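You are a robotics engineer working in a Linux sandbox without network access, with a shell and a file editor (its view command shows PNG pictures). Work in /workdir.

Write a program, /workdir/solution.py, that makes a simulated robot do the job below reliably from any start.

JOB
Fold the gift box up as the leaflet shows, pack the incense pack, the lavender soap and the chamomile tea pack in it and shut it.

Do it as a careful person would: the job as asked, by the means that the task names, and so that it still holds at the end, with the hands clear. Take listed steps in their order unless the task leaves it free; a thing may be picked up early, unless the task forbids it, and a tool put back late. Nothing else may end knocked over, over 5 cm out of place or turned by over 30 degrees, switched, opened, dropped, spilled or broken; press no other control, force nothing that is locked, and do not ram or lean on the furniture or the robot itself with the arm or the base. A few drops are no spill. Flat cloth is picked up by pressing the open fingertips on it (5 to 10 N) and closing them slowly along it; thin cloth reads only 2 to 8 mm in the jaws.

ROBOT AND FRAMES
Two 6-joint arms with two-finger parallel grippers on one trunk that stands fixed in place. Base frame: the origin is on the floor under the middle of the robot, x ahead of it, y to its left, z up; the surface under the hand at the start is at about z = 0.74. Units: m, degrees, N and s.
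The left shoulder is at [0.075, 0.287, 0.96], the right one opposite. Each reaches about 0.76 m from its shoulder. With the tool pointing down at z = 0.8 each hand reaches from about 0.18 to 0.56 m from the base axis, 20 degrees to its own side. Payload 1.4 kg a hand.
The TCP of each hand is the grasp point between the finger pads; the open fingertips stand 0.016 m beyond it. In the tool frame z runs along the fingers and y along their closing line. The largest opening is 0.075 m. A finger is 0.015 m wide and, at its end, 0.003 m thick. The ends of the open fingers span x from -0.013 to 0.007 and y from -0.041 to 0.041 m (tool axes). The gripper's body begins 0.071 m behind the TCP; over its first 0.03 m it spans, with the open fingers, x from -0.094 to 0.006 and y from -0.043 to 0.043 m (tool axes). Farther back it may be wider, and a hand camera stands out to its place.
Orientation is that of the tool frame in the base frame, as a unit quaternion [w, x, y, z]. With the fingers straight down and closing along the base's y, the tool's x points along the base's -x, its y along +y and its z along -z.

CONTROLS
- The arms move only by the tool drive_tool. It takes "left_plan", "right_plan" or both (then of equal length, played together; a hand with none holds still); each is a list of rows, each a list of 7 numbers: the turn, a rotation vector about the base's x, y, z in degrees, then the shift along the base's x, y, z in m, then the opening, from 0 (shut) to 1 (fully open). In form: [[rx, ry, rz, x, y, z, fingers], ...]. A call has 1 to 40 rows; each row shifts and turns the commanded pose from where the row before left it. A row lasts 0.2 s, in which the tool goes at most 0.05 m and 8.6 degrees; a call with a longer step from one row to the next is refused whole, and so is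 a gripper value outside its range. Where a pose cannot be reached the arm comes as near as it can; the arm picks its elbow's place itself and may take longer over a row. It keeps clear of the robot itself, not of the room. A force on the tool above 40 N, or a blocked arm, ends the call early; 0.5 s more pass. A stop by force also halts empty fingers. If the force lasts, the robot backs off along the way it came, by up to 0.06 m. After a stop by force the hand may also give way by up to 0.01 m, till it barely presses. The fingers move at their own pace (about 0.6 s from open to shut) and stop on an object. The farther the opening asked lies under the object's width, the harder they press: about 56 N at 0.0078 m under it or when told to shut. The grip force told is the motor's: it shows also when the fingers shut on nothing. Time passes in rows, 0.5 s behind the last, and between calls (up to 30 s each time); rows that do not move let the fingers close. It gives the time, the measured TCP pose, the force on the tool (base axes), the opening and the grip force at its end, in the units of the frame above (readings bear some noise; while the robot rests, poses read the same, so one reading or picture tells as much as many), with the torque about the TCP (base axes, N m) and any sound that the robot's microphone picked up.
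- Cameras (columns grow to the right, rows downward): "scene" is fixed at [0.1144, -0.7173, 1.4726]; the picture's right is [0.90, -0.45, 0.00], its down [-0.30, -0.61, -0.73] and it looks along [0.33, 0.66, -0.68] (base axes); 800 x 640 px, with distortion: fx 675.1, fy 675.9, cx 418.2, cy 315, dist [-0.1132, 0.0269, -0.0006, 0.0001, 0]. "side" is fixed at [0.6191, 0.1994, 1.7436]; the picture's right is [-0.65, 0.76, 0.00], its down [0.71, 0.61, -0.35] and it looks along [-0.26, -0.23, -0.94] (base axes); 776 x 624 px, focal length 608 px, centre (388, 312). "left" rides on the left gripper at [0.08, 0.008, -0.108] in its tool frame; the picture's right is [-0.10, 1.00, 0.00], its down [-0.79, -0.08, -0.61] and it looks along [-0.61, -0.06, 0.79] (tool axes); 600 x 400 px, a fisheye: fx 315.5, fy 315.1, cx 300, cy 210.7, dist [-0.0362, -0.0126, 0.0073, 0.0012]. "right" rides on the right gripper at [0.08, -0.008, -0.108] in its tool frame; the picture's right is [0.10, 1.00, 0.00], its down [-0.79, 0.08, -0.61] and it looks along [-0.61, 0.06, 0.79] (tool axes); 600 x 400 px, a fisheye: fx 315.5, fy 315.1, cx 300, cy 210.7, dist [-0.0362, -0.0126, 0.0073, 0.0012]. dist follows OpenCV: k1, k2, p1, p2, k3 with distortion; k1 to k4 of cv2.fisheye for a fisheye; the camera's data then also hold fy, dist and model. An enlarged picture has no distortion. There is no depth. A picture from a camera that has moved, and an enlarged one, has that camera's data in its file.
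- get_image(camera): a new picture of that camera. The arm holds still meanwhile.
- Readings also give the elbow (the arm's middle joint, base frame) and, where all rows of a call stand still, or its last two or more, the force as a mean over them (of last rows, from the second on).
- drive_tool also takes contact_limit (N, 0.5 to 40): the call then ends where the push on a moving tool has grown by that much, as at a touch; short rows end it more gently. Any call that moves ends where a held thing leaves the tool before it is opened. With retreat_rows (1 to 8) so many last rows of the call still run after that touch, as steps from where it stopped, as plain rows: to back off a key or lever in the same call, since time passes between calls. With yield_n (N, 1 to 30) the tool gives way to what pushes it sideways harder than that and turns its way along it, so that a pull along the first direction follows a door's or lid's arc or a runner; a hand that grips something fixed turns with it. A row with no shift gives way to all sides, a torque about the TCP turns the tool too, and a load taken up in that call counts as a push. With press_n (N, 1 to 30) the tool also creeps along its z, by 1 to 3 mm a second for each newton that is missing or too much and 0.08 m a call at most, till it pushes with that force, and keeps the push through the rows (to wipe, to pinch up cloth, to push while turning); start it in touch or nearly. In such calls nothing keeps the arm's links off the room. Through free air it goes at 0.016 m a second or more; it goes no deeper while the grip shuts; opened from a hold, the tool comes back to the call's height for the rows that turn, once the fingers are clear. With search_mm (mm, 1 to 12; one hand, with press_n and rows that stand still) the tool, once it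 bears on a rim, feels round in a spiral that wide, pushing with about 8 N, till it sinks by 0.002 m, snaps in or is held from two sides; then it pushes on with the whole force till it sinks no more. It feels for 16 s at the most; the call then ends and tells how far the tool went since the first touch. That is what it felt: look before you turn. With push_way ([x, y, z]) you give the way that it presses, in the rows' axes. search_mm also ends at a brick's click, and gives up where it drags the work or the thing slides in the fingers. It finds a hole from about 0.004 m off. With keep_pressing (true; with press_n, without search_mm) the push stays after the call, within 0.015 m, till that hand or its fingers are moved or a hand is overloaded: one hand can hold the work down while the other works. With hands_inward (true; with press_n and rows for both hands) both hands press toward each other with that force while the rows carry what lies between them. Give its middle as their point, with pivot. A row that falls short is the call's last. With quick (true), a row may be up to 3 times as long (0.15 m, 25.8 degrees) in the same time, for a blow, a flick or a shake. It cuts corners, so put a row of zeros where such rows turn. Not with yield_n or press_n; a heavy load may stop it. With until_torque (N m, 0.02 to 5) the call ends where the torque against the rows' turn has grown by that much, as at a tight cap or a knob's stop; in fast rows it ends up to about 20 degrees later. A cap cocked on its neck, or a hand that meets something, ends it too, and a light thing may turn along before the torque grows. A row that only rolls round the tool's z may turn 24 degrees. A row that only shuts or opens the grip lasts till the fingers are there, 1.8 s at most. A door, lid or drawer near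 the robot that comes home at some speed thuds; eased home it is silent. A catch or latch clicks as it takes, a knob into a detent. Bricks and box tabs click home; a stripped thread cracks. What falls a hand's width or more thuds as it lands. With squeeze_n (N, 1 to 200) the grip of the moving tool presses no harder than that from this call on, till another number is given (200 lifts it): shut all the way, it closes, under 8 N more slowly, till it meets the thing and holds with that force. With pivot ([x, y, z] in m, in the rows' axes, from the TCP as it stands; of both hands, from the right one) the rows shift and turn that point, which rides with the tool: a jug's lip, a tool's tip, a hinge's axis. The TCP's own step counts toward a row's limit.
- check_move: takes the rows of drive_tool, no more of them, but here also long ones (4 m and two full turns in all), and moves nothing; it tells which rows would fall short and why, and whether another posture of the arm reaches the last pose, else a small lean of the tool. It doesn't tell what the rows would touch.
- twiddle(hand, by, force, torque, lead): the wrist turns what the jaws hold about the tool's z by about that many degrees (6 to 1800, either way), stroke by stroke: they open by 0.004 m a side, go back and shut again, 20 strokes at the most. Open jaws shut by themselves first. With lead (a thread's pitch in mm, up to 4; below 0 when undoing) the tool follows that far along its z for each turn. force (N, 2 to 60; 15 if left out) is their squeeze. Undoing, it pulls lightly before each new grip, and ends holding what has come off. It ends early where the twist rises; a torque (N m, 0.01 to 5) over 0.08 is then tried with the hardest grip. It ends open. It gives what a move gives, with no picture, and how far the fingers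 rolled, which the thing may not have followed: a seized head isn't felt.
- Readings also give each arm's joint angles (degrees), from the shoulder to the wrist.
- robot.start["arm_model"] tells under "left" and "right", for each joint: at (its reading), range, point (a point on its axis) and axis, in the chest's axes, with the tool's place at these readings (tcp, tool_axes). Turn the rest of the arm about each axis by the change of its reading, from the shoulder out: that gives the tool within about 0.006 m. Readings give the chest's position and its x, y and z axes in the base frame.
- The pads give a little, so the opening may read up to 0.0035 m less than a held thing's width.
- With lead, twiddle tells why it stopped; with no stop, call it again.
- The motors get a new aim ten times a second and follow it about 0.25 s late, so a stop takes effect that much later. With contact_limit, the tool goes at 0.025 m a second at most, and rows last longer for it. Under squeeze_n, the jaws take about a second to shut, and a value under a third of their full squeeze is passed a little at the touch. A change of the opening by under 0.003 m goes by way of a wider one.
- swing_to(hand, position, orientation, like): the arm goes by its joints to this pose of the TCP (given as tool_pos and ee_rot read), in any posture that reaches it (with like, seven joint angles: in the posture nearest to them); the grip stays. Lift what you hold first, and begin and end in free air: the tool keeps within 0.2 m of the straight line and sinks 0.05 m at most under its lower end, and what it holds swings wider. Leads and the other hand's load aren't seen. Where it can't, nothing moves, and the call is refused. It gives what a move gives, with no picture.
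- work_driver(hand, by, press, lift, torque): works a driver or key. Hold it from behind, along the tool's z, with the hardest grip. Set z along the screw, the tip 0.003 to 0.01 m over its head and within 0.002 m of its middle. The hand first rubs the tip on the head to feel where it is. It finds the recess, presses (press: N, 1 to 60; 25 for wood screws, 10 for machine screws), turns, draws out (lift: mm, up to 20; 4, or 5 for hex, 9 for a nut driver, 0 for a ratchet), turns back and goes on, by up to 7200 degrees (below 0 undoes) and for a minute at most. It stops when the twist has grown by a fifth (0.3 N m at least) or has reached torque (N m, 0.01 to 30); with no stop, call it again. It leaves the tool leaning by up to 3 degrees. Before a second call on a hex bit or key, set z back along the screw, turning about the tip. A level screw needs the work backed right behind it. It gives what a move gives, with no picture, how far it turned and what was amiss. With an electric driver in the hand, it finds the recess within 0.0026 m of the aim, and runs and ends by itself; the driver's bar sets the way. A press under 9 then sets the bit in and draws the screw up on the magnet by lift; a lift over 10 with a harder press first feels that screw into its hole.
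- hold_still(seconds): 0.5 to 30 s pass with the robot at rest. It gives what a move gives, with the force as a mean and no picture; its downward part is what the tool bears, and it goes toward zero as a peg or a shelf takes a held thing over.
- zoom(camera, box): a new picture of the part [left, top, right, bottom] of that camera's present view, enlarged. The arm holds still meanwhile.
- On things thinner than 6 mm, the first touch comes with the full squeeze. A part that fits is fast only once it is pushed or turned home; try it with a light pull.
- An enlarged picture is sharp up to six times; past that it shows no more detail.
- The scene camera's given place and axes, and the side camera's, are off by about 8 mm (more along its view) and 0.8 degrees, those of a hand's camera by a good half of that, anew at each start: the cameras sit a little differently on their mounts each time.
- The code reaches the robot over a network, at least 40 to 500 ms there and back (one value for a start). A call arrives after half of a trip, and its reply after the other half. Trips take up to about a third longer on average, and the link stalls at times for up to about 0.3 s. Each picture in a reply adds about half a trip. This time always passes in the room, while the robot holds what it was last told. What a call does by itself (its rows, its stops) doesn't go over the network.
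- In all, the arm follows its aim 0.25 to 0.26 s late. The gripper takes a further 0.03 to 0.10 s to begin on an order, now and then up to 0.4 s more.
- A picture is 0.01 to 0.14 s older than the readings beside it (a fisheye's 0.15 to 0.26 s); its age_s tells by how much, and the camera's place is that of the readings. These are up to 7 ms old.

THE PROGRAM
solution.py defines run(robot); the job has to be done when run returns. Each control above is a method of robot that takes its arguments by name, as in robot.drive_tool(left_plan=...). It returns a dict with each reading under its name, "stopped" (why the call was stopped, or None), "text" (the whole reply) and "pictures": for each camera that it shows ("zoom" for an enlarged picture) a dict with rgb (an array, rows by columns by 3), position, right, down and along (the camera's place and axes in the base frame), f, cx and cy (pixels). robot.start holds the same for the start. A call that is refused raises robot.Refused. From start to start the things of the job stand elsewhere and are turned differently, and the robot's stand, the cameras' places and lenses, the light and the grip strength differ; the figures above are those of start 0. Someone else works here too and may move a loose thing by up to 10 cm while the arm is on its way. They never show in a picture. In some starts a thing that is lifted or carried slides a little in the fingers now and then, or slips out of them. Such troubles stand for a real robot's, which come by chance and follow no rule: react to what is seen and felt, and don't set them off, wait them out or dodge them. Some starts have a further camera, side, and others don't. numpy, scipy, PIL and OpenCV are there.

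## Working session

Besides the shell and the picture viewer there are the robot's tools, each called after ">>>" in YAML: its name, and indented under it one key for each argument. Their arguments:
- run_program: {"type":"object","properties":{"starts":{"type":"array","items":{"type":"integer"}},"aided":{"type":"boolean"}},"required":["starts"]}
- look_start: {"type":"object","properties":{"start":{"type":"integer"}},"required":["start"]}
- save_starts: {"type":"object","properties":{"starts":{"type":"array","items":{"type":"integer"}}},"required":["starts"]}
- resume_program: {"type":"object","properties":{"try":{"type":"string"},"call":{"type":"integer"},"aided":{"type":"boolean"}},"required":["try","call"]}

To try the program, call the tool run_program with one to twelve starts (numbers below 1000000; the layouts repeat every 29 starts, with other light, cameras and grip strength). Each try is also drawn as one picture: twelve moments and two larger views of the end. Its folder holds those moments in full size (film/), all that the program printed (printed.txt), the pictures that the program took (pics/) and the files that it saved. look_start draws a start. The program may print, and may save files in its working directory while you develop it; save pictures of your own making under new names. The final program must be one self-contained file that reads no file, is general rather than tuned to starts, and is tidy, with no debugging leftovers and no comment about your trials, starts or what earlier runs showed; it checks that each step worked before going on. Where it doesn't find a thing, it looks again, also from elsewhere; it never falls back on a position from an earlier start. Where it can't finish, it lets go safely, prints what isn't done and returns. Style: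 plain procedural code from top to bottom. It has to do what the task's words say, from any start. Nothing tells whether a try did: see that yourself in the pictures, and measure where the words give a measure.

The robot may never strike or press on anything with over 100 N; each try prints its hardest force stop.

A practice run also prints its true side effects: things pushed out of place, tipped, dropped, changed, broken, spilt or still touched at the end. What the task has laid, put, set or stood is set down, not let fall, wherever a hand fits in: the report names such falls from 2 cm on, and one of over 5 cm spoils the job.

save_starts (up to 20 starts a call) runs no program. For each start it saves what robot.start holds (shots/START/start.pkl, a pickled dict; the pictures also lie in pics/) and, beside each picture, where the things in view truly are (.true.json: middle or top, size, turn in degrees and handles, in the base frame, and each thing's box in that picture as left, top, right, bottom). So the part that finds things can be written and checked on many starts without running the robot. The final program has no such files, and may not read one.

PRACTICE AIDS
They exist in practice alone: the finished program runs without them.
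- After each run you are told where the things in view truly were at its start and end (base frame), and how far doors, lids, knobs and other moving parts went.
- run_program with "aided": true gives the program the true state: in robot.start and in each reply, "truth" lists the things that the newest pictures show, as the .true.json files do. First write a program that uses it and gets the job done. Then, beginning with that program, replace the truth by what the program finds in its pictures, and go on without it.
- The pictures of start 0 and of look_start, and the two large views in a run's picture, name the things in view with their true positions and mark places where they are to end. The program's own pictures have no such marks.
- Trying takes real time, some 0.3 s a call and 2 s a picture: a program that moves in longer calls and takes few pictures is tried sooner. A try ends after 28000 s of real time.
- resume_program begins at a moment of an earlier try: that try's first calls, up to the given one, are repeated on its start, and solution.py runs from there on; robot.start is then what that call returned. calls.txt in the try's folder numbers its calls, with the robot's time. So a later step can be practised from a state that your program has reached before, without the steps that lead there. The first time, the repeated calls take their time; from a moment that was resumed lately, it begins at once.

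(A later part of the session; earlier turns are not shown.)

>>> run_program:
  starts: [87,88,90,91,93,94,96,97,99,100]
  aided: true

```text
start 87: the program ran to its end; ended at 556 s after 354 calls; force stops 0; side effects: none; picture: runs/074_start87/film.png
truly, at the start (base frame, m): gift box middle [0.364, -0.056, 0.741], turned 33.0 degrees; incense pack middle [0.469, -0.406, 0.75], turned 24.0 degrees; gift box inside top [0.363, -0.055, 0.743], turned 33.0 degrees; lavender soap middle [0.507, 0.303, 0.75], turned 108.0 degrees; chamomile tea pack middle [0.577, 0.122, 0.75], turned -52.0 degrees; gift box right lid wing middle [0.339, 0.177, 0.741], turned to 0.0 degrees (shut 90.0, open 0.0); gift box right back ear middle [0.404, 0.095, 0.741], turned to 0.0 degrees (shut 90.0, open 0.0); gift box lid middle [0.252, 0.117, 0.741], turned to 0.0 degrees (shut 90.0, open 0.0); gift box back wall middle [0.306, 0.033, 0.741], turned to -0.0 degrees (shut 90.0, open 0.0); gift box left side middle [0.267, -0.119, 0.741], turned to 0.0 degrees (shut 90.0, open 0.0); gift box lid flap middle [0.2, 0.198, 0.741], turned to 0.0 degrees (shut 90.0, open 0.0); gift box left front ear middle [0.325, -0.209, 0.741], turned to -0.0 degrees (shut 90.0, open 0.0); gift box right side middle [0.461, 0.007, 0.741], turned to 0.0 degrees (shut 90.0, open 0.0); gift box front wall middle [0.421, -0.145, 0.741], turned to -0.0 degrees (shut 90.0, open 0.0); gift box left back ear middle [0.21, -0.03, 0.741], turned to 0.0 degrees (shut 90.0, open 0.0); gift box wall top middle [0.436, -0.168, 0.741], turned to -0.0 degrees (shut 90.0, open 0.0)
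truly, at the end (base frame, m): gift box middle [0.337, -0.089, 0.742], turned 15.0 degrees; incense pack middle [0.469, -0.406, 0.75], turned 24.0 degrees; gift box inside top [0.337, -0.087, 0.743], turned 15.0 degrees; lavender soap middle [0.507, 0.303, 0.75], turned 108.0 degrees; chamomile tea pack middle [0.371, 0.37, 0.75], turned 13.0 degrees; gift box left front ear middle [0.254, -0.223, 0.742], turned to 0.9 degrees (shut 90.0, open 0.0); gift box inner wall middle [0.379, -0.243, 0.742], turned to 0.1 degrees (shut 90.0, open 0.0); gift box lid flap middle [0.258, 0.203, 0.741], turned to -0.0 degrees (shut 90.0, open 0.0); gift box wall top middle [0.372, -0.217, 0.742], turned to 0.1 degrees (shut 90.0, open 0.0); gift box front wall middle [0.365, -0.191, 0.742], turned to -0.2 degrees (shut 90.0, open 0.0); gift box right lid wing middle [0.384, 0.141, 0.742], turned to 0.2 degrees (shut 90.0, open 0.0); gift box right front ear middle [0.465, -0.166, 0.763], turned to 1.4 degrees (shut 90.0, open 0.0); gift box left side middle [0.225, -0.119, 0.742], turned to 0.7 degrees (shut 90.0, open 0.0); gift box lid middle [0.283, 0.11, 0.741], turned to 0.0 degrees (shut 90.0, open 0.0); gift box left lid wing middle [0.181, 0.086, 0.742], turned to 0.6 degrees (shut 90.0, open 0.0); gift box right side middle [0.437, -0.062, 0.762], turned to 58.9 degrees (shut 90.0, open 0.0)
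truly, parts that move: gift box right lid wing turns from 90 (shut) to 0 (open) degrees: 0 at the start, 0 to 0.2 on the way, 0.2 at the end; gift box right back ear turns from 90 (shut) to 0 (open) degrees: 0 at the start, -1.5 to 0 on the way, -1.2 at the end; gift box lid turns from 90 (shut) to 0 (open) degrees: 0 at the start, -0.9 to 0.9 on the way, 0 at the end; gift box back wall turns from 90 (shut) to 0 (open) degrees: -0 at the start, -1.7 to 1.9 on the way, 0 at the end; gift box left side turns from 90 (shut) to 0 (open) degrees: 0 at the start, 0 to 0.8 on the way, 0.7 at the end; gift box lid flap turns from 90 (shut) to 0 (open) degrees: 0 at the start, 0 to 0.3 on the way, -0 at the end; gift box left front ear turns from 90 (shut) to 0 (open) degrees: -0 at the start, -0 to 1.2 on the way, 0.9 at the end; gift box right side turns from 90 (shut) to 0 (open) degrees: 0 at the start, 0 to 118.5 on the way, 58.9 at the end
fold the far side up: the panel side+ slid out of the fingers
fold the far side up: the ear slid out of the fingers
fold the far side up: the ear slid out of the fingers
fold the far side up: the box is not as it was thought to be
Not done: fold the far side up; fold the near side up; fold the ears in; fold and lock the front wall; raise the back wall; fold the near wing; fold the far wing; fold the flap; set the box down for packing; pack the incense pack; pack the lavender soap; pack the chamomile tea pack; shut the lid

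start 88: the program ran to its end; ended at 1116 s after 607 calls; force stops 2, the hardest at 40 N; side effects: none; picture: runs/074_start88/film.png
truly, at the start (base frame, m): gift box middle [0.319, -0.168, 0.741], turned 20.0 degrees; incense pack middle [0.575, -0.393, 0.75], turned 175.0 degrees; gift box inside top [0.318, -0.167, 0.743], turned 20.0 degrees; lavender soap middle [0.322, 0.242, 0.75], turned -42.0 degrees; chamomile tea pack middle [0.468, 0.146, 0.75], turned 41.0 degrees; gift box lid middle [0.247, 0.025, 0.741], turned to 0.0 degrees (shut 90.0, open 0.0); gift box right lid wing middle [0.345, 0.065, 0.741], turned to 0.0 degrees (shut 90.0, open 0.0); gift box back wall middle [0.282, -0.069, 0.741], turned to -0.0 degrees (shut 90.0, open 0.0); gift box lid flap middle [0.214, 0.115, 0.741], turned to 0.0 degrees (shut 90.0, open 0.0); gift box left lid wing middle [0.147, -0.008, 0.741], turned to 0.0 degrees (shut 90.0, open 0.0); gift box right back ear middle [0.391, -0.029, 0.741], turned to 0.0 degrees (shut 90.0, open 0.0); gift box left side middle [0.21, -0.208, 0.741], turned to 0.0 degrees (shut 90.0, open 0.0); gift box left back ear middle [0.174, -0.11, 0.741], turned to 0.0 degrees (shut 90.0, open 0.0); gift box front wall middle [0.356, -0.267, 0.741], turned to -0.0 degrees (shut 90.0, open 0.0); gift box left front ear middle [0.248, -0.309, 0.741], turned to -0.0 degrees (shut 90.0, open 0.0); gift box wall top middle [0.365, -0.293, 0.741], turned to -0.0 degrees (shut 90.0, open 0.0)
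truly, at the end (base frame, m): gift box middle [0.382, -0.121, 0.741], turned 10.0 degrees; incense pack middle [0.575, -0.393, 0.75], turned 175.0 degrees; gift box inside top [0.382, -0.12, 0.743], turned 10.0 degrees; lavender soap middle [0.345, 0.372, 0.75], turned 13.0 degrees; chamomile tea pack middle [0.523, 0.309, 0.75], turned 0.0 degrees; gift box left front ear middle [0.334, -0.209, 0.766], turned to 89.6 degrees (shut 90.0, open 0.0); gift box wall top middle [0.396, -0.198, 0.79], turned to 76.8 degrees (shut 90.0, open 0.0); gift box front wall middle [0.397, -0.202, 0.766], turned to 89.6 degrees (shut 90.0, open 0.0); gift box inner wall middle [0.395, -0.195, 0.767], turned to 102.1 degrees (shut 90.0, open 0.0); gift box lid flap middle [0.329, 0.176, 0.742], turned to -0.0 degrees (shut 90.0, open 0.0); gift box left side middle [0.292, -0.137, 0.766], turned to 88.8 degrees (shut 90.0, open 0.0); gift box right front ear middle [0.458, -0.187, 0.766], turned to 89.6 degrees (shut 90.0, open 0.0); gift box lid middle [0.346, 0.082, 0.742], turned to 0.0 degrees (shut 90.0, open 0.0); gift box left back ear middle [0.304, -0.053, 0.766], turned to 84.8 degrees (shut 90.0, open 0.0); gift box left lid wing middle [0.242, 0.066, 0.742], turned to 0.8 degrees (shut 90.0, open 0.0); gift box right side middle [0.473, -0.105, 0.766], turned to 89.0 degrees (shut 90.0, open 0.0)
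truly, parts that move: gift box lid turns from 90 (shut) to 0 (open) degrees: 0 at the start, -0.3 to 2.1 on the way, 0 at the end; gift box right lid wing turns from 90 (shut) to 0 (open) degrees: 0 at the start, 0 to 0.5 on the way, 0.4 at the end; gift box back wall turns from 90 (shut) to 0 (open) degrees: -0 at the start, -6.1 to 3.6 on the way, 0 at the end; gift box lid flap turns from 90 (shut) to 0 (open) degrees: 0 at the start, 0 to 1.5 on the way, -0 at the end; gift box left lid wing turns from 90 (shut) to 0 (open) degrees: 0 at the start, 0 to 1.2 on the way, 0.8 at the end; gift box right back ear turns from 90 (shut) to 0 (open) degrees: 0 at the start, -34.8 to 148.4 on the way, 84.7 at the end; gift box left side turns from 90 (shut) to 0 (open) degrees: 0 at the start, 0 to 147.8 on the way, 88.8 at the end; gift box left back ear turns from 90 (shut) to 0 (open) degrees: 0 at the start, -27.8 to 147.5 on the way, 84.8 at the end
fold the ears in: the panel ear+ slid out of the fingers
fold the ears in: the panel ear- slid out of the fingers
fold the ears in: the panel rear+ slid out of the fingers
fold and lock the front wall: the arm met something
fold and lock the front wall: FORCED
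fold and lock the front wall: the inner wall did not come down
fold and lock the front wall: the front wall sprang out
Not done: fold and lock the front wall; raise the back wall; fold the near wing; fold the far wing; fold the flap; set the box down for packing; pack the incense pack; pack the lavender soap; pack the chamomile tea pack; shut the lid

start 90: the program ran to its end; ended at 1331 s after 734 calls; force stops 0; side effects: none; picture: runs/074_start90/film.png
truly, at the start (base frame, m): gift box middle [0.325, -0.016, 0.741], turned -16.0 degrees; incense pack middle [0.434, -0.3, 0.75], turned 123.0 degrees; gift box inside top [0.325, -0.014, 0.743], turned -16.0 degrees; lavender soap middle [0.629, 0.373, 0.75], turned 83.0 degrees; chamomile tea pack middle [0.529, 0.24, 0.75], turned -53.0 degrees; gift box front wall middle [0.295, -0.118, 0.741], turned to -0.0 degrees (shut 90.0, open 0.0); gift box wall top middle [0.288, -0.144, 0.741], turned to -0.0 degrees (shut 90.0, open 0.0); gift box inner wall middle [0.28, -0.17, 0.741], turned to 0.0 degrees (shut 90.0, open 0.0); gift box right front ear middle [0.406, -0.151, 0.741], turned to -0.0 degrees (shut 90.0, open 0.0); gift box right side middle [0.436, -0.048, 0.741], turned to 0.0 degrees (shut 90.0, open 0.0); gift box left front ear middle [0.184, -0.087, 0.741], turned to -0.0 degrees (shut 90.0, open 0.0); gift box left side middle [0.214, 0.016, 0.741], turned to 0.0 degrees (shut 90.0, open 0.0); gift box back wall middle [0.354, 0.086, 0.741], turned to -0.0 degrees (shut 90.0, open 0.0); gift box right back ear middle [0.465, 0.053, 0.741], turned to 0.0 degrees (shut 90.0, open 0.0); gift box left back ear middle [0.243, 0.117, 0.741], turned to 0.0 degrees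 (shut 90.0, open 0.0); gift box lid middle [0.382, 0.182, 0.741], turned to 0.0 degrees (shut 90.0, open 0.0)
truly, at the end (base frame, m): gift box middle [0.378, -0.047, 0.741], turned 9.0 degrees; incense pack middle [0.369, 0.008, 0.753], turned -172.0 degrees; gift box inside top [0.377, -0.045, 0.743], turned 9.0 degrees; lavender soap middle [0.417, -0.056, 0.753], turned -80.0 degrees; chamomile tea pack middle [0.343, -0.07, 0.753], turned -80.0 degrees; gift box left front ear middle [0.329, -0.134, 0.766], turned to 89.6 degrees (shut 90.0, open 0.0); gift box wall top middle [0.39, -0.124, 0.79], turned to 80.6 degrees (shut 90.0, open 0.0); gift box front wall middle [0.391, -0.127, 0.766], turned to 89.5 degrees (shut 90.0, open 0.0); gift box inner wall middle [0.39, -0.12, 0.767], turned to 98.5 degrees (shut 90.0, open 0.0); gift box lid flap middle [0.389, -0.116, 0.765], turned to 85.4 degrees (shut 90.0, open 0.0); gift box left side middle [0.287, -0.061, 0.766], turned to 89.6 degrees (shut 90.0, open 0.0); gift box right front ear middle [0.452, -0.114, 0.765], turned to 89.6 degrees (shut 90.0, open 0.0); gift box left lid wing middle [0.29, -0.056, 0.768], turned to 87.8 degrees (shut 90.0, open 0.0); gift box lid middle [0.377, -0.04, 0.787], turned to 94.3 degrees (shut 90.0, open 0.0); gift box back wall middle [0.364, 0.035, 0.766], turned to 87.5 degrees (shut 90.0, open 0.0); gift box left back ear middle [0.301, 0.02, 0.766], turned to 89.4 degrees (shut 90.0, open 0.0)
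truly, parts that move: gift box front wall turns from 90 (shut) to 0 (open) degrees: -0 at the start, -1.2 to 91 on the way, 89.5 at the end; gift box wall top turns from 90 (shut) to 0 (open) degrees: -0 at the start, -0.1 to 97.9 on the way, 80.6 at the end; gift box inner wall turns from 90 (shut) to 0 (open) degrees: 0 at the start, 0 to 110.1 on the way, 98.5 at the end; gift box right front ear turns from 90 (shut) to 0 (open) degrees: -0 at the start, -43.5 to 150 on the way, 89.6 at the end; gift box right side turns from 90 (shut) to 0 (open) degrees: 0 at the start, -0.1 to 152 on the way, 90.6 at the end; gift box left front ear turns from 90 (shut) to 0 (open) degrees: -0 at the start, -19.2 to 146.7 on the way, 89.6 at the end; gift box left side turns from 90 (shut) to 0 (open) degrees: 0 at the start, 0 to 144.6 on the way, 89.6 at the end; gift box back wall turns from 90 (shut) to 0 (open) degrees: -0 at the start, -3.7 to 90.4 on the way, 87.5 at the end
fold the near side up: the panel side- slid out of the fingers
fold and lock the front wall: FORCED
fold the far wing: the panel wing+ slid out of the fingers
The gift box is folded, packed and shut.

start 91: the program ran to its end; ended at 1213 s after 682 calls; force stops 0; side effects: none; picture: runs/074_start91/film.png
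truly, at the start (base frame, m): gift box middle [0.412, -0.119, 0.741], turned -22.0 degrees; incense pack middle [0.607, -0.142, 0.75], turned 90.0 degrees; gift box inside top [0.412, -0.117, 0.743], turned -22.0 degrees; lavender soap middle [0.522, 0.397, 0.75], turned 76.0 degrees; chamomile tea pack middle [0.395, 0.322, 0.75], turned 87.0 degrees; gift box left side middle [0.304, -0.075, 0.741], turned to 0.0 degrees (shut 90.0, open 0.0); gift box left back ear middle [0.344, 0.022, 0.741], turned to 0.0 degrees (shut 90.0, open 0.0); gift box left front ear middle [0.264, -0.175, 0.741], turned to -0.0 degrees (shut 90.0, open 0.0); gift box back wall middle [0.451, -0.021, 0.741], turned to -0.0 degrees (shut 90.0, open 0.0); gift box front wall middle [0.372, -0.217, 0.741], turned to -0.0 degrees (shut 90.0, open 0.0); gift box left lid wing middle [0.393, 0.115, 0.741], turned to 0.0 degrees (shut 90.0, open 0.0); gift box wall top middle [0.362, -0.242, 0.741], turned to -0.0 degrees (shut 90.0, open 0.0); gift box inner wall middle [0.352, -0.267, 0.741], turned to 0.0 degrees (shut 90.0, open 0.0); gift box right side middle [0.519, -0.162, 0.741], turned to 0.0 degrees (shut 90.0, open 0.0); gift box lid middle [0.489, 0.073, 0.741], turned to 0.0 degrees (shut 90.0, open 0.0); gift box right back ear middle [0.558, -0.064, 0.741], turned to 0.0 degrees (shut 90.0, open 0.0)
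truly, at the end (base frame, m): gift box middle [0.407, -0.113, 0.741], turned 10.0 degrees; incense pack middle [0.52, -0.433, 0.75], turned 163.0 degrees; gift box inside top [0.406, -0.112, 0.743], turned 10.0 degrees; lavender soap middle [0.522, 0.397, 0.75], turned 76.0 degrees; chamomile tea pack middle [0.368, 0.364, 0.75], turned 14.0 degrees; gift box inner wall middle [0.423, -0.204, 0.799], turned to 60.9 degrees (shut 90.0, open 0.0); gift box left front ear middle [0.358, -0.202, 0.767], turned to 88.3 degrees (shut 90.0, open 0.0); gift box wall top middle [0.426, -0.223, 0.783], turned to 33.6 degrees (shut 90.0, open 0.0); gift box front wall middle [0.423, -0.209, 0.76], turned to 51.6 degrees (shut 90.0, open 0.0); gift box lid flap middle [0.354, 0.184, 0.741], turned to 0.0 degrees (shut 90.0, open 0.0); gift box left side middle [0.315, -0.129, 0.766], turned to 87.5 degrees (shut 90.0, open 0.0); gift box right front ear middle [0.481, -0.181, 0.765], turned to 88.0 degrees (shut 90.0, open 0.0); gift box lid middle [0.371, 0.09, 0.741], turned to -0.0 degrees (shut 90.0, open 0.0); gift box left back ear middle [0.328, -0.046, 0.767], turned to 85.5 degrees (shut 90.0, open 0.0); gift box left lid wing middle [0.267, 0.075, 0.742], turned to 0.2 degrees (shut 90.0, open 0.0); gift box right side middle [0.497, -0.098, 0.766], turned to 90.6 degrees (shut 90.0, open 0.0)
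truly, parts that move: gift box left side turns from 90 (shut) to 0 (open) degrees: 0 at the start, 0 to 146.6 on the way, 87.5 at the end; gift box left back ear turns from 90 (shut) to 0 (open) degrees: 0 at the start, -25 to 148.4 on the way, 85.5 at the end; gift box left front ear turns from 90 (shut) to 0 (open) degrees: -0 at the start, -24.6 to 149.3 on the way, 88.3 at the end; gift box back wall turns from 90 (shut) to 0 (open) degrees: -0 at the start, -1.9 to 2.9 on the way, 0 at the end; gift box front wall turns from 90 (shut) to 0 (open) degrees: -0 at the start, -3.9 to 90.6 on the way, 51.6 at the end; gift box left lid wing turns from 90 (shut) to 0 (open) degrees: 0 at the start, 0 to 0.3 on the way, 0.2 at the end; gift box wall top turns from 90 (shut) to 0 (open) degrees: -0 at the start, -0.1 to 98 on the way, 33.6 at the end; gift box inner wall turns from 90 (shut) to 0 (open) degrees: 0 at the start, -0.1 to 104 on the way, 60.9 at the end
fold the far side up: the panel side+ slid out of the fingers
fold the near side up: the panel side- slid out of the fingers
fold the ears in: the panel rear- slid out of the fingers
fold and lock the front wall: FORCED
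fold and lock the front wall: the inner wall did not come down
fold and lock the front wall: the inner wall did not come down
fold and lock the front wall: the inner wall did not come down
Not done: fold and lock the front wall; raise the back wall; fold the near wing; fold the far wing; fold the flap; set the box down for packing; pack the incense pack; pack the lavender soap; pack the chamomile tea pack; shut the lid

start 93: the program ran to its end; ended at 1143 s after 602 calls; force stops 0; side effects: none; picture: runs/074_start93/film.png
truly, at the start (base frame, m): gift box middle [0.309, -0.069, 0.741], turned 22.0 degrees; incense pack middle [0.638, -0.322, 0.75], turned 168.0 degrees; gift box inside top [0.309, -0.067, 0.743], turned 22.0 degrees; lavender soap middle [0.229, 0.347, 0.75], turned -73.0 degrees; chamomile tea pack middle [0.466, 0.374, 0.75], turned -74.0 degrees; gift box front wall middle [0.35, -0.166, 0.741], turned to -0.0 degrees (shut 90.0, open 0.0); gift box wall top middle [0.36, -0.192, 0.741], turned to -0.0 degrees (shut 90.0, open 0.0); gift box right lid wing middle [0.327, 0.165, 0.741], turned to 0.0 degrees (shut 90.0, open 0.0); gift box inner wall middle [0.371, -0.217, 0.741], turned to 0.0 degrees (shut 90.0, open 0.0); gift box left side middle [0.203, -0.113, 0.741], turned to 0.0 degrees (shut 90.0, open 0.0); gift box left front ear middle [0.244, -0.212, 0.741], turned to -0.0 degrees (shut 90.0, open 0.0); gift box right side middle [0.416, -0.024, 0.741], turned to 0.0 degrees (shut 90.0, open 0.0); gift box right front ear middle [0.457, -0.124, 0.741], turned to -0.0 degrees (shut 90.0, open 0.0); gift box back wall middle [0.269, 0.029, 0.741], turned to -0.0 degrees (shut 90.0, open 0.0);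 gift box right back ear middle [0.376, 0.073, 0.741], turned to 0.0 degrees (shut 90.0, open 0.0); gift box lid flap middle [0.194, 0.211, 0.741], turned to 0.0 degrees (shut 90.0, open 0.0)
truly, at the end (base frame, m): gift box middle [0.383, -0.047, 0.741], turned 8.0 degrees; incense pack middle [0.371, 0.006, 0.753], turned -173.0 degrees; gift box inside top [0.383, -0.045, 0.743], turned 8.0 degrees; lavender soap middle [0.424, -0.059, 0.753], turned -82.0 degrees; chamomile tea pack middle [0.349, -0.069, 0.753], turned -82.0 degrees; gift box left front ear middle [0.332, -0.133, 0.766], turned to 89.6 degrees (shut 90.0, open 0.0); gift box wall top middle [0.394, -0.125, 0.79], turned to 84.2 degrees (shut 90.0, open 0.0); gift box front wall middle [0.394, -0.128, 0.766], turned to 89.4 degrees (shut 90.0, open 0.0); gift box inner wall middle [0.393, -0.121, 0.767], turned to 94.9 degrees (shut 90.0, open 0.0); gift box lid flap middle [0.393, -0.117, 0.764], turned to 86.1 degrees (shut 90.0, open 0.0); gift box left side middle [0.292, -0.059, 0.766], turned to 89.5 degrees (shut 90.0, open 0.0); gift box right front ear middle [0.456, -0.116, 0.766], turned to 89.6 degrees (shut 90.0, open 0.0); gift box left lid wing middle [0.296, -0.055, 0.768], turned to 87.9 degrees (shut 90.0, open 0.0); gift box lid middle [0.382, -0.041, 0.787], turned to 93.8 degrees (shut 90.0, open 0.0); gift box back wall middle [0.372, 0.034, 0.766], turned to 88.3 degrees (shut 90.0, open 0.0); gift box left back ear middle [0.309, 0.022, 0.766], turned to 89.5 degrees (shut 90.0, open 0.0)
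truly, parts that move: gift box front wall turns from 90 (shut) to 0 (open) degrees: -0 at the start, -4.9 to 90.6 on the way, 89.4 at the end; gift box wall top turns from 90 (shut) to 0 (open) degrees: -0 at the start, -0.1 to 98.2 on the way, 84.2 at the end; gift box right lid wing turns from 90 (shut) to 0 (open) degrees: 0 at the start, -0.8 to 152.2 on the way, 87.8 at the end; gift box inner wall turns from 90 (shut) to 0 (open) degrees: 0 at the start, 0 to 109.7 on the way, 94.9 at the end; gift box left side turns from 90 (shut) to 0 (open) degrees: 0 at the start, 0 to 148 on the way, 89.5 at the end; gift box left front ear turns from 90 (shut) to 0 (open) degrees: -0 at the start, -27.8 to 147 on the way, 89.6 at the end; gift box right side turns from 90 (shut) to 0 (open) degrees: 0 at the start, 0 to 149.1 on the way, 89.5 at the end; gift box right front ear turns from 90 (shut) to 0 (open) degrees: -0 at the start, -31.7 to 150.5 on the way, 89.6 at the end
fold the ears in: the panel rear+ slid out of the fingers
fold and lock the front wall: FORCED
The gift box is folded, packed and shut.

start 94: the program ran to its end; ended at 1117 s after 617 calls; force stops 0; side effects: none; picture: runs/074_start94/film.png
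truly, at the start (base frame, m): gift box middle [0.43, -0.194, 0.741], turned 16.0 degrees; incense pack middle [0.512, -0.454, 0.75], turned 154.0 degrees; gift box inside top [0.429, -0.192, 0.743], turned 16.0 degrees; lavender soap middle [0.605, 0.142, 0.75], turned -29.0 degrees; chamomile tea pack middle [0.438, 0.267, 0.75], turned 171.0 degrees; gift box left side middle [0.319, -0.227, 0.741], turned to 0.0 degrees (shut 90.0, open 0.0); gift box left front ear middle [0.349, -0.33, 0.741], turned to -0.0 degrees (shut 90.0, open 0.0); gift box left back ear middle [0.289, -0.126, 0.741], turned to 0.0 degrees (shut 90.0, open 0.0); gift box front wall middle [0.46, -0.296, 0.741], turned to -0.0 degrees (shut 90.0, open 0.0); gift box back wall middle [0.4, -0.093, 0.741], turned to -0.0 degrees (shut 90.0, open 0.0); gift box wall top middle [0.467, -0.322, 0.741], turned to -0.0 degrees (shut 90.0, open 0.0); gift box inner wall middle [0.475, -0.348, 0.741], turned to 0.0 degrees (shut 90.0, open 0.0); gift box left lid wing middle [0.27, -0.023, 0.741], turned to 0.0 degrees (shut 90.0, open 0.0); gift box right side middle [0.541, -0.161, 0.741], turned to 0.0 degrees (shut 90.0, open 0.0); gift box lid middle [0.372, 0.004, 0.741], turned to 0.0 degrees (shut 90.0, open 0.0); gift box right front ear middle [0.571, -0.265, 0.741], turned to -0.0 degrees (shut 90.0, open 0.0)
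truly, at the end (base frame, m): gift box middle [0.385, -0.093, 0.742], turned 9.0 degrees; incense pack middle [0.402, -0.492, 0.75], turned 151.0 degrees; gift box inside top [0.384, -0.091, 0.743], turned 9.0 degrees; lavender soap middle [0.605, 0.142, 0.75], turned -29.0 degrees; chamomile tea pack middle [0.491, 0.337, 0.75], turned -173.0 degrees; gift box inner wall middle [0.403, -0.204, 0.809], turned to 22.8 degrees (shut 90.0, open 0.0); gift box wall top middle [0.403, -0.205, 0.782], turned to 20.7 degrees (shut 90.0, open 0.0); gift box left front ear middle [0.335, -0.182, 0.767], turned to 86.7 degrees (shut 90.0, open 0.0); gift box lid flap middle [0.335, 0.205, 0.741], turned to -0.0 degrees (shut 90.0, open 0.0); gift box front wall middle [0.401, -0.189, 0.76], turned to 50.7 degrees (shut 90.0, open 0.0); gift box left side middle [0.293, -0.108, 0.766], turned to 87.0 degrees (shut 90.0, open 0.0); gift box right front ear middle [0.46, -0.161, 0.766], turned to 88.5 degrees (shut 90.0, open 0.0); gift box lid middle [0.351, 0.11, 0.741], turned to 0.0 degrees (shut 90.0, open 0.0); gift box left lid wing middle [0.246, 0.096, 0.742], turned to 0.2 degrees (shut 90.0, open 0.0); gift box right lid wing middle [0.454, 0.131, 0.742], turned to 0.2 degrees (shut 90.0, open 0.0); gift box left back ear middle [0.306, -0.025, 0.767], turned to 86.6 degrees (shut 90.0, open 0.0)
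truly, parts that move: gift box left side turns from 90 (shut) to 0 (open) degrees: 0 at the start, 0 to 148.6 on the way, 87 at the end; gift box left front ear turns from 90 (shut) to 0 (open) degrees: -0 at the start, -29.3 to 147 on the way, 86.7 at the end; gift box left back ear turns from 90 (shut) to 0 (open) degrees: 0 at the start, -29.9 to 149.3 on the way, 86.6 at the end; gift box front wall turns from 90 (shut) to 0 (open) degrees: -0 at the start, -2.8 to 90.6 on the way, 50.7 at the end; gift box back wall turns from 90 (shut) to 0 (open) degrees: -0 at the start, -2.1 to 3.5 on the way, -0 at the end; gift box wall top turns from 90 (shut) to 0 (open) degrees: -0 at the start, -3.7 to 97.8 on the way, 20.7 at the end; gift box inner wall turns from 90 (shut) to 0 (open) degrees: 0 at the start, -0.1 to 57.3 on the way, 22.8 at the end; gift box left lid wing turns from 90 (shut) to 0 (open) degrees: 0 at the start, 0 to 0.3 on the way, 0.2 at the end
fold the far side up: the panel side+ slid out of the fingers
fold and lock the front wall: FORCED
fold and lock the front wall: the inner wall did not come down
fold and lock the front wall: the inner wall did not come down
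fold and lock the front wall: the inner wall did not come down
Not done: fold and lock the front wall; raise the back wall; fold the near wing; fold the far wing; fold the flap; set the box down for packing; pack the incense pack; pack the lavender soap; pack the chamomile tea pack; shut the lid

start 96: the program ran to its end; ended at 1422 s after 837 calls; force stops 0; side effects: none; picture: runs/074_start96/film.png
truly, at the start (base frame, m): gift box middle [0.417, -0.185, 0.741], turned 21.0 degrees; incense pack middle [0.468, -0.439, 0.75], turned 4.0 degrees; gift box inside top [0.417, -0.183, 0.743], turned 21.0 degrees; lavender soap middle [0.438, 0.322, 0.75], turned -64.0 degrees; chamomile tea pack middle [0.597, 0.279, 0.75], turned -81.0 degrees; gift box left back ear middle [0.272, -0.128, 0.741], turned to 0.0 degrees (shut 90.0, open 0.0); gift box left side middle [0.309, -0.227, 0.741], turned to 0.0 degrees (shut 90.0, open 0.0); gift box back wall middle [0.379, -0.086, 0.741], turned to -0.0 degrees (shut 90.0, open 0.0); gift box left lid wing middle [0.244, -0.028, 0.741], turned to 0.0 degrees (shut 90.0, open 0.0); gift box lid middle [0.343, 0.007, 0.741], turned to 0.0 degrees (shut 90.0, open 0.0); gift box left front ear middle [0.348, -0.327, 0.741], turned to -0.0 degrees (shut 90.0, open 0.0); gift box front wall middle [0.455, -0.284, 0.741], turned to -0.0 degrees (shut 90.0, open 0.0); gift box right back ear middle [0.487, -0.045, 0.741], turned to 0.0 degrees (shut 90.0, open 0.0); gift box right side middle [0.525, -0.143, 0.741], turned to 0.0 degrees (shut 90.0, open 0.0); gift box wall top middle [0.465, -0.309, 0.741], turned to -0.0 degrees (shut 90.0, open 0.0); gift box lid flap middle [0.309, 0.097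, 0.741], turned to 0.0 degrees (shut 90.0, open 0.0)
truly, at the end (base frame, m): gift box middle [0.374, -0.035, 0.741], turned 14.0 degrees; incense pack middle [0.367, 0.022, 0.753], turned 14.0 degrees; gift box inside top [0.374, -0.033, 0.743], turned 14.0 degrees; lavender soap middle [0.42, -0.038, 0.753], turned -76.0 degrees; chamomile tea pack middle [0.341, -0.054, 0.753], turned -77.0 degrees; gift box left front ear middle [0.332, -0.126, 0.766], turned to 89.6 degrees (shut 90.0, open 0.0); gift box wall top middle [0.393, -0.111, 0.79], turned to 79.6 degrees (shut 90.0, open 0.0); gift box front wall middle [0.393, -0.115, 0.766], turned to 89.5 degrees (shut 90.0, open 0.0); gift box inner wall middle [0.392, -0.108, 0.767], turned to 99.4 degrees (shut 90.0, open 0.0); gift box lid flap middle [0.391, -0.103, 0.764], turned to 85.2 degrees (shut 90.0, open 0.0); gift box left side middle [0.285, -0.056, 0.766], turned to 89.6 degrees (shut 90.0, open 0.0); gift box left lid wing middle [0.288, -0.051, 0.768], turned to 88.5 degrees (shut 90.0, open 0.0); gift box right front ear middle [0.453, -0.097, 0.766], turned to 89.6 degrees (shut 90.0, open 0.0); gift box lid middle [0.372, -0.028, 0.787], turned to 94.5 degrees (shut 90.0, open 0.0); gift box back wall middle [0.355, 0.045, 0.766], turned to 87.5 degrees (shut 90.0, open 0.0); gift box right back ear middle [0.419, 0.056, 0.766], turned to 89.4 degrees (shut 90.0, open 0.0)
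truly, parts that move: gift box left back ear turns from 90 (shut) to 0 (open) degrees: 0 at the start, -29.4 to 146.9 on the way, 89.4 at the end; gift box left side turns from 90 (shut) to 0 (open) degrees: 0 at the start, 0 to 148.5 on the way, 89.6 at the end; gift box back wall turns from 90 (shut) to 0 (open) degrees: -0 at the start, -13.3 to 90.5 on the way, 87.5 at the end; gift box left lid wing turns from 90 (shut) to 0 (open) degrees: 0 at the start, -1.1 to 150.5 on the way, 88.5 at the end; gift box lid turns from 90 (shut) to 0 (open) degrees: 0 at the start, -1.1 to 94.5 on the way, 94.5 at the end; gift box left front ear turns from 90 (shut) to 0 (open) degrees: -0 at the start, -28.8 to 149.4 on the way, 89.6 at the end; gift box front wall turns from 90 (shut) to 0 (open) degrees: -0 at the start, -3.4 to 91.2 on the way, 89.5 at the end; gift box right back ear turns from 90 (shut) to 0 (open) degrees: 0 at the start, -29.1 to 149 on the way, 89.4 at the end
fold the ears in: the panel ear+ slid out of the fingers
fold the ears in: the panel ear- slid out of the fingers
fold the ears in: the panel rear- slid out of the fingers
fold and lock the front wall: FORCED
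fold the far wing: the panel wing+ slid out of the fingers
fold the flap: the panel flap slid out of the fingers
The gift box is folded, packed and shut.

start 97: the program ran to its end; ended at 1533 s after 812 calls; force stops 0; side effects: none; picture: runs/074_start97/film.png
truly, at the start (base frame, m): gift box middle [0.324, -0.172, 0.741], turned -29.0 degrees; incense pack middle [0.411, -0.492, 0.75], turned -139.0 degrees; gift box inside top [0.325, -0.171, 0.743], turned -29.0 degrees; lavender soap middle [0.524, 0.14, 0.75], turned -47.0 degrees; chamomile tea pack middle [0.401, 0.219, 0.75], turned 104.0 degrees; gift box left back ear middle [0.275, -0.024, 0.741], turned to 0.0 degrees (shut 90.0, open 0.0); gift box left lid wing middle [0.335, 0.062, 0.741], turned to 0.0 degrees (shut 90.0, open 0.0); gift box front wall middle [0.272, -0.264, 0.741], turned to -0.0 degrees (shut 90.0, open 0.0); gift box wall top middle [0.259, -0.288, 0.741], turned to -0.0 degrees (shut 90.0, open 0.0); gift box lid middle [0.425, 0.008, 0.741], turned to 0.0 degrees (shut 90.0, open 0.0); gift box back wall middle [0.376, -0.08, 0.741], turned to -0.0 degrees (shut 90.0, open 0.0); gift box right side middle [0.425, -0.229, 0.741], turned to 0.0 degrees (shut 90.0, open 0.0); gift box right front ear middle [0.372, -0.322, 0.741], turned to -0.0 degrees (shut 90.0, open 0.0); gift box left side middle [0.223, -0.115, 0.741], turned to 0.0 degrees (shut 90.0, open 0.0); gift box inner wall middle [0.246, -0.312, 0.741], turned to 0.0 degrees (shut 90.0, open 0.0); gift box left front ear middle [0.171, -0.209, 0.741], turned to -0.0 degrees (shut 90.0, open 0.0)
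truly, at the end (base frame, m): gift box middle [0.379, -0.046, 0.741], turned 11.0 degrees; incense pack middle [0.367, 0.009, 0.753], turned -169.0 degrees; gift box inside top [0.378, -0.044, 0.743], turned 11.0 degrees; lavender soap middle [0.419, -0.055, 0.753], turned -79.0 degrees; chamomile tea pack middle [0.346, -0.066, 0.753], turned 101.0 degrees; gift box left front ear middle [0.332, -0.135, 0.766], turned to 89.6 degrees (shut 90.0, open 0.0); gift box wall top middle [0.394, -0.123, 0.79], turned to 81.1 degrees (shut 90.0, open 0.0); gift box front wall middle [0.394, -0.126, 0.766], turned to 89.5 degrees (shut 90.0, open 0.0); gift box inner wall middle [0.393, -0.119, 0.767], turned to 98.0 degrees (shut 90.0, open 0.0); gift box lid flap middle [0.392, -0.115, 0.764], turned to 85.0 degrees (shut 90.0, open 0.0); gift box left side middle [0.289, -0.064, 0.766], turned to 89.6 degrees (shut 90.0, open 0.0); gift box left lid wing middle [0.292, -0.058, 0.768], turned to 89.4 degrees (shut 90.0, open 0.0); gift box right front ear middle [0.455, -0.111, 0.766], turned to 89.6 degrees (shut 90.0, open 0.0); gift box lid middle [0.377, -0.039, 0.786], turned to 94.7 degrees (shut 90.0, open 0.0); gift box back wall middle [0.363, 0.035, 0.766], turned to 87.5 degrees (shut 90.0, open 0.0); gift box left back ear middle [0.3, 0.018, 0.766], turned to 89.7 degrees (shut 90.0, open 0.0)
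truly, parts that move: gift box left back ear turns from 90 (shut) to 0 (open) degrees: 0 at the start, -27.8 to 148.4 on the way, 89.7 at the end; gift box left lid wing turns from 90 (shut) to 0 (open) degrees: 0 at the start, 0 to 152.4 on the way, 89.4 at the end; gift box front wall turns from 90 (shut) to 0 (open) degrees: -0 at the start, -3.7 to 90.6 on the way, 89.5 at the end; gift box wall top turns from 90 (shut) to 0 (open) degrees: -0 at the start, -0.2 to 98.2 on the way, 81.1 at the end; gift box lid turns from 90 (shut) to 0 (open) degrees: 0 at the start, -0.8 to 94.7 on the way, 94.7 at the end; gift box back wall turns from 90 (shut) to 0 (open) degrees: -0 at the start, -4.7 to 90.5 on the way, 87.5 at the end; gift box right side turns from 90 (shut) to 0 (open) degrees: 0 at the start, 0 to 148.2 on the way, 89.6 at the end; gift box right front ear turns from 90 (shut) to 0 (open) degrees: -0 at the start, -27.8 to 149.5 on the way, 89.6 at the end
fold the near side up: the panel side- slid out of the fingers
fold the ears in: the panel ear- slid out of the fingers
fold the ears in: the panel rear+ slid out of the fingers
fold and lock the front wall: FORCED
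fold and lock the front wall: the front wall sprang out
fold the far wing: the panel wing+ slid out of the fingers
The gift box is folded, packed and shut.

start 99: the program ran to its end; ended at 1236 s after 663 calls; force stops 0; side effects: none; picture: runs/074_start99/film.png
truly, at the start (base frame, m): gift box middle [0.454, -0.124, 0.741], turned 23.0 degrees; incense pack middle [0.463, -0.372, 0.75], turned -160.0 degrees; gift box inside top [0.453, -0.122, 0.743], turned 23.0 degrees; lavender soap middle [0.352, 0.222, 0.75], turned -178.0 degrees; chamomile tea pack middle [0.461, 0.258, 0.75], turned -82.0 degrees; gift box left side middle [0.347, -0.169, 0.741], turned to 0.0 degrees (shut 90.0, open 0.0); gift box left front ear middle [0.389, -0.268, 0.741], turned to -0.0 degrees (shut 90.0, open 0.0); gift box left back ear middle [0.306, -0.072, 0.741], turned to 0.0 degrees (shut 90.0, open 0.0); gift box left lid wing middle [0.275, 0.028, 0.741], turned to 0.0 degrees (shut 90.0, open 0.0); gift box front wall middle [0.495, -0.221, 0.741], turned to -0.0 degrees (shut 90.0, open 0.0); gift box wall top middle [0.505, -0.246, 0.741], turned to -0.0 degrees (shut 90.0, open 0.0); gift box lid middle [0.373, 0.066, 0.741], turned to 0.0 degrees (shut 90.0, open 0.0); gift box lid flap middle [0.336, 0.155, 0.741], turned to 0.0 degrees (shut 90.0, open 0.0); gift box inner wall middle [0.516, -0.271, 0.741], turned to 0.0 degrees (shut 90.0, open 0.0); gift box back wall middle [0.412, -0.026, 0.741], turned to -0.0 degrees (shut 90.0, open 0.0); gift box right lid wing middle [0.469, 0.11, 0.741], turned to 0.0 degrees (shut 90.0, open 0.0)
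truly, at the end (base frame, m): gift box middle [0.38, -0.049, 0.741], turned 11.0 degrees; incense pack middle [0.37, 0.005, 0.753], turned -169.0 degrees; gift box inside top [0.38, -0.047, 0.743], turned 11.0 degrees; lavender soap middle [0.42, -0.054, 0.753], turned 101.0 degrees; chamomile tea pack middle [0.346, -0.072, 0.753], turned -79.0 degrees; gift box left front ear middle [0.334, -0.138, 0.766], turned to 89.6 degrees (shut 90.0, open 0.0); gift box wall top middle [0.395, -0.126, 0.79], turned to 79.9 degrees (shut 90.0, open 0.0); gift box front wall middle [0.396, -0.129, 0.766], turned to 89.5 degrees (shut 90.0, open 0.0); gift box inner wall middle [0.394, -0.122, 0.767], turned to 99.2 degrees (shut 90.0, open 0.0); gift box lid flap middle [0.394, -0.117, 0.764], turned to 84.9 degrees (shut 90.0, open 0.0); gift box left side middle [0.29, -0.066, 0.766], turned to 89.7 degrees (shut 90.0, open 0.0); gift box left lid wing middle [0.293, -0.061, 0.768], turned to 89.1 degrees (shut 90.0, open 0.0); gift box right front ear middle [0.456, -0.114, 0.766], turned to 89.6 degrees (shut 90.0, open 0.0); gift box lid middle [0.379, -0.042, 0.786], turned to 94.8 degrees (shut 90.0, open 0.0); gift box back wall middle [0.364, 0.032, 0.766], turned to 87.6 degrees (shut 90.0, open 0.0); gift box left back ear middle [0.301, 0.016, 0.766], turned to 89.4 degrees (shut 90.0, open 0.0)
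truly, parts that move: gift box left side turns from 90 (shut) to 0 (open) degrees: 0 at the start, 0 to 147.2 on the way, 89.7 at the end; gift box left front ear turns from 90 (shut) to 0 (open) degrees: -0 at the start, -26.3 to 149 on the way, 89.6 at the end; gift box left back ear turns from 90 (shut) to 0 (open) degrees: 0 at the start, -26.7 to 148.1 on the way, 89.4 at the end; gift box left lid wing turns from 90 (shut) to 0 (open) degrees: 0 at the start, 0 to 154.4 on the way, 89.1 at the end; gift box front wall turns from 90 (shut) to 0 (open) degrees: -0 at the start, -3.4 to 90.6 on the way, 89.5 at the end; gift box wall top turns from 90 (shut) to 0 (open) degrees: -0 at the start, -0.1 to 98.3 on the way, 79.9 at the end; gift box lid turns from 90 (shut) to 0 (open) degrees: 0 at the start, -0.9 to 94.8 on the way, 94.8 at the end; gift box lid flap turns from 90 (shut) to 0 (open) degrees: 0 at the start, -17.3 to 120.3 on the way, 84.9 at the end
fold the near side up: the panel side- slid out of the fingers
fold and lock the front wall: FORCED
The gift box is folded, packed and shut.

start 100: the program ran to its end; ended at 1020 s after 601 calls; force stops 0; side effects: none; picture: runs/074_start100/film.png
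truly, at the start (base frame, m): gift box middle [0.481, -0.05, 0.741], turned 163.0 degrees; incense pack middle [0.616, -0.328, 0.75], turned 11.0 degrees; gift box inside top [0.481, -0.052, 0.743], turned 163.0 degrees; lavender soap middle [0.322, 0.289, 0.75], turned 126.0 degrees; chamomile tea pack middle [0.553, 0.314, 0.75], turned -132.0 degrees; gift box right back ear middle [0.341, -0.118, 0.741], turned to 0.0 degrees (shut 90.0, open 0.0); gift box right lid wing middle [0.321, -0.221, 0.741], turned to 0.0 degrees (shut 90.0, open 0.0); gift box right front ear middle [0.401, 0.086, 0.741], turned to -0.0 degrees (shut 90.0, open 0.0); gift box right side middle [0.371, -0.017, 0.741], turned to 0.0 degrees (shut 90.0, open 0.0); gift box back wall middle [0.451, -0.152, 0.741], turned to -0.0 degrees (shut 90.0, open 0.0); gift box lid middle [0.423, -0.248, 0.741], turned to 0.0 degrees (shut 90.0, open 0.0); gift box wall top middle [0.52, 0.077, 0.741], turned to -0.0 degrees (shut 90.0, open 0.0); gift box front wall middle [0.512, 0.051, 0.741], turned to -0.0 degrees (shut 90.0, open 0.0); gift box lid flap middle [0.395, -0.34, 0.741], turned to 0.0 degrees (shut 90.0, open 0.0); gift box inner wall middle [0.527, 0.103, 0.741], turned to 0.0 degrees (shut 90.0, open 0.0); gift box left back ear middle [0.562, -0.184, 0.741], turned to 0.0 degrees (shut 90.0, open 0.0)
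truly, at the end (base frame, m): gift box middle [0.4, 0.104, 0.741], turned 171.0 degrees; incense pack middle [0.339, -0.396, 0.75], turned -19.0 degrees; gift box inside top [0.4, 0.102, 0.743], turned 171.0 degrees; lavender soap middle [0.343, 0.428, 0.75], turned -154.0 degrees; chamomile tea pack middle [0.581, 0.338, 0.75], turned -175.0 degrees; gift box inner wall middle [0.416, 0.201, 0.793], turned to 63.9 degrees (shut 90.0, open 0.0); gift box right front ear middle [0.351, 0.192, 0.766], turned to 87.9 degrees (shut 90.0, open 0.0); gift box wall top middle [0.42, 0.22, 0.777], turned to 41.1 degrees (shut 90.0, open 0.0); gift box lid flap middle [0.351, -0.194, 0.741], turned to 0.0 degrees (shut 90.0, open 0.0); gift box front wall middle [0.417, 0.202, 0.758], turned to 41.6 degrees (shut 90.0, open 0.0); gift box right side middle [0.31, 0.119, 0.766], turned to 89.0 degrees (shut 90.0, open 0.0); gift box left front ear middle [0.475, 0.171, 0.766], turned to 88.7 degrees (shut 90.0, open 0.0); gift box lid middle [0.367, -0.1, 0.741], turned to -0.0 degrees (shut 90.0, open 0.0); gift box right lid wing middle [0.262, -0.086, 0.742], turned to 0.4 degrees (shut 90.0, open 0.0); gift box left lid wing middle [0.47, -0.12, 0.742], turned to 0.8 degrees (shut 90.0, open 0.0); gift box right back ear middle [0.323, 0.035, 0.766], turned to 85.5 degrees (shut 90.0, open 0.0)
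truly, parts that move: gift box right back ear turns from 90 (shut) to 0 (open) degrees: 0 at the start, -31.4 to 148.7 on the way, 85.5 at the end; gift box right lid wing turns from 90 (shut) to 0 (open) degrees: 0 at the start, 0 to 0.6 on the way, 0.4 at the end; gift box right front ear turns from 90 (shut) to 0 (open) degrees: -0 at the start, -30.8 to 148.2 on the way, 87.9 at the end; gift box right side turns from 90 (shut) to 0 (open) degrees: 0 at the start, 0 to 148.9 on the way, 89 at the end; gift box back wall turns from 90 (shut) to 0 (open) degrees: -0 at the start, -3 to 3.8 on the way, 0 at the end; gift box lid turns from 90 (shut) to 0 (open) degrees: 0 at the start, -0.6 to 1.7 on the way, -0 at the end; gift box wall top turns from 90 (shut) to 0 (open) degrees: -0 at the start, -0.1 to 97.7 on the way, 41.1 at the end; gift box front wall turns from 90 (shut) to 0 (open) degrees: -0 at the start, -3.2 to 90.6 on the way, 41.6 at the end
fold the ears in: the panel ear+ slid out of the fingers
fold and lock the front wall: FORCED
fold and lock the front wall: the inner wall did not come down
fold and lock the front wall: the inner wall did not come down
fold and lock the front wall: the inner wall did not come down
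Not done: fold and lock the front wall; raise the back wall; fold the near wing; fold the far wing; fold the flap; set the box down for packing; pack the incense pack; pack the lavender soap; pack the chamomile tea pack; shut the lid
```

```bash
cd /workdir; ls; wc -l fin/*; for s in 87 88 91 94 100; do echo "== $s"; wc -l runs/074_start$s/log.txt; done
```

```text
__pycache__
build.sh
fin
log.pkl
log.txt
mk.sh
pics
runs
shots
solution.py
src
start0
tools
v
w
  162 fin/1_model.py
  320 fin/2_vision.py
  306 fin/3_motion.py
  651 fin/4_box.py
  273 fin/5_items.py
   56 fin/6_run.py
   43 fin/dev.py
 1811 total
== 87
137 runs/074_start87/log.txt
== 88
220 runs/074_start88/log.txt
== 91
250 runs/074_start91/log.txt
== 94
233 runs/074_start94/log.txt
== 100
228 runs/074_start100/log.txt
```

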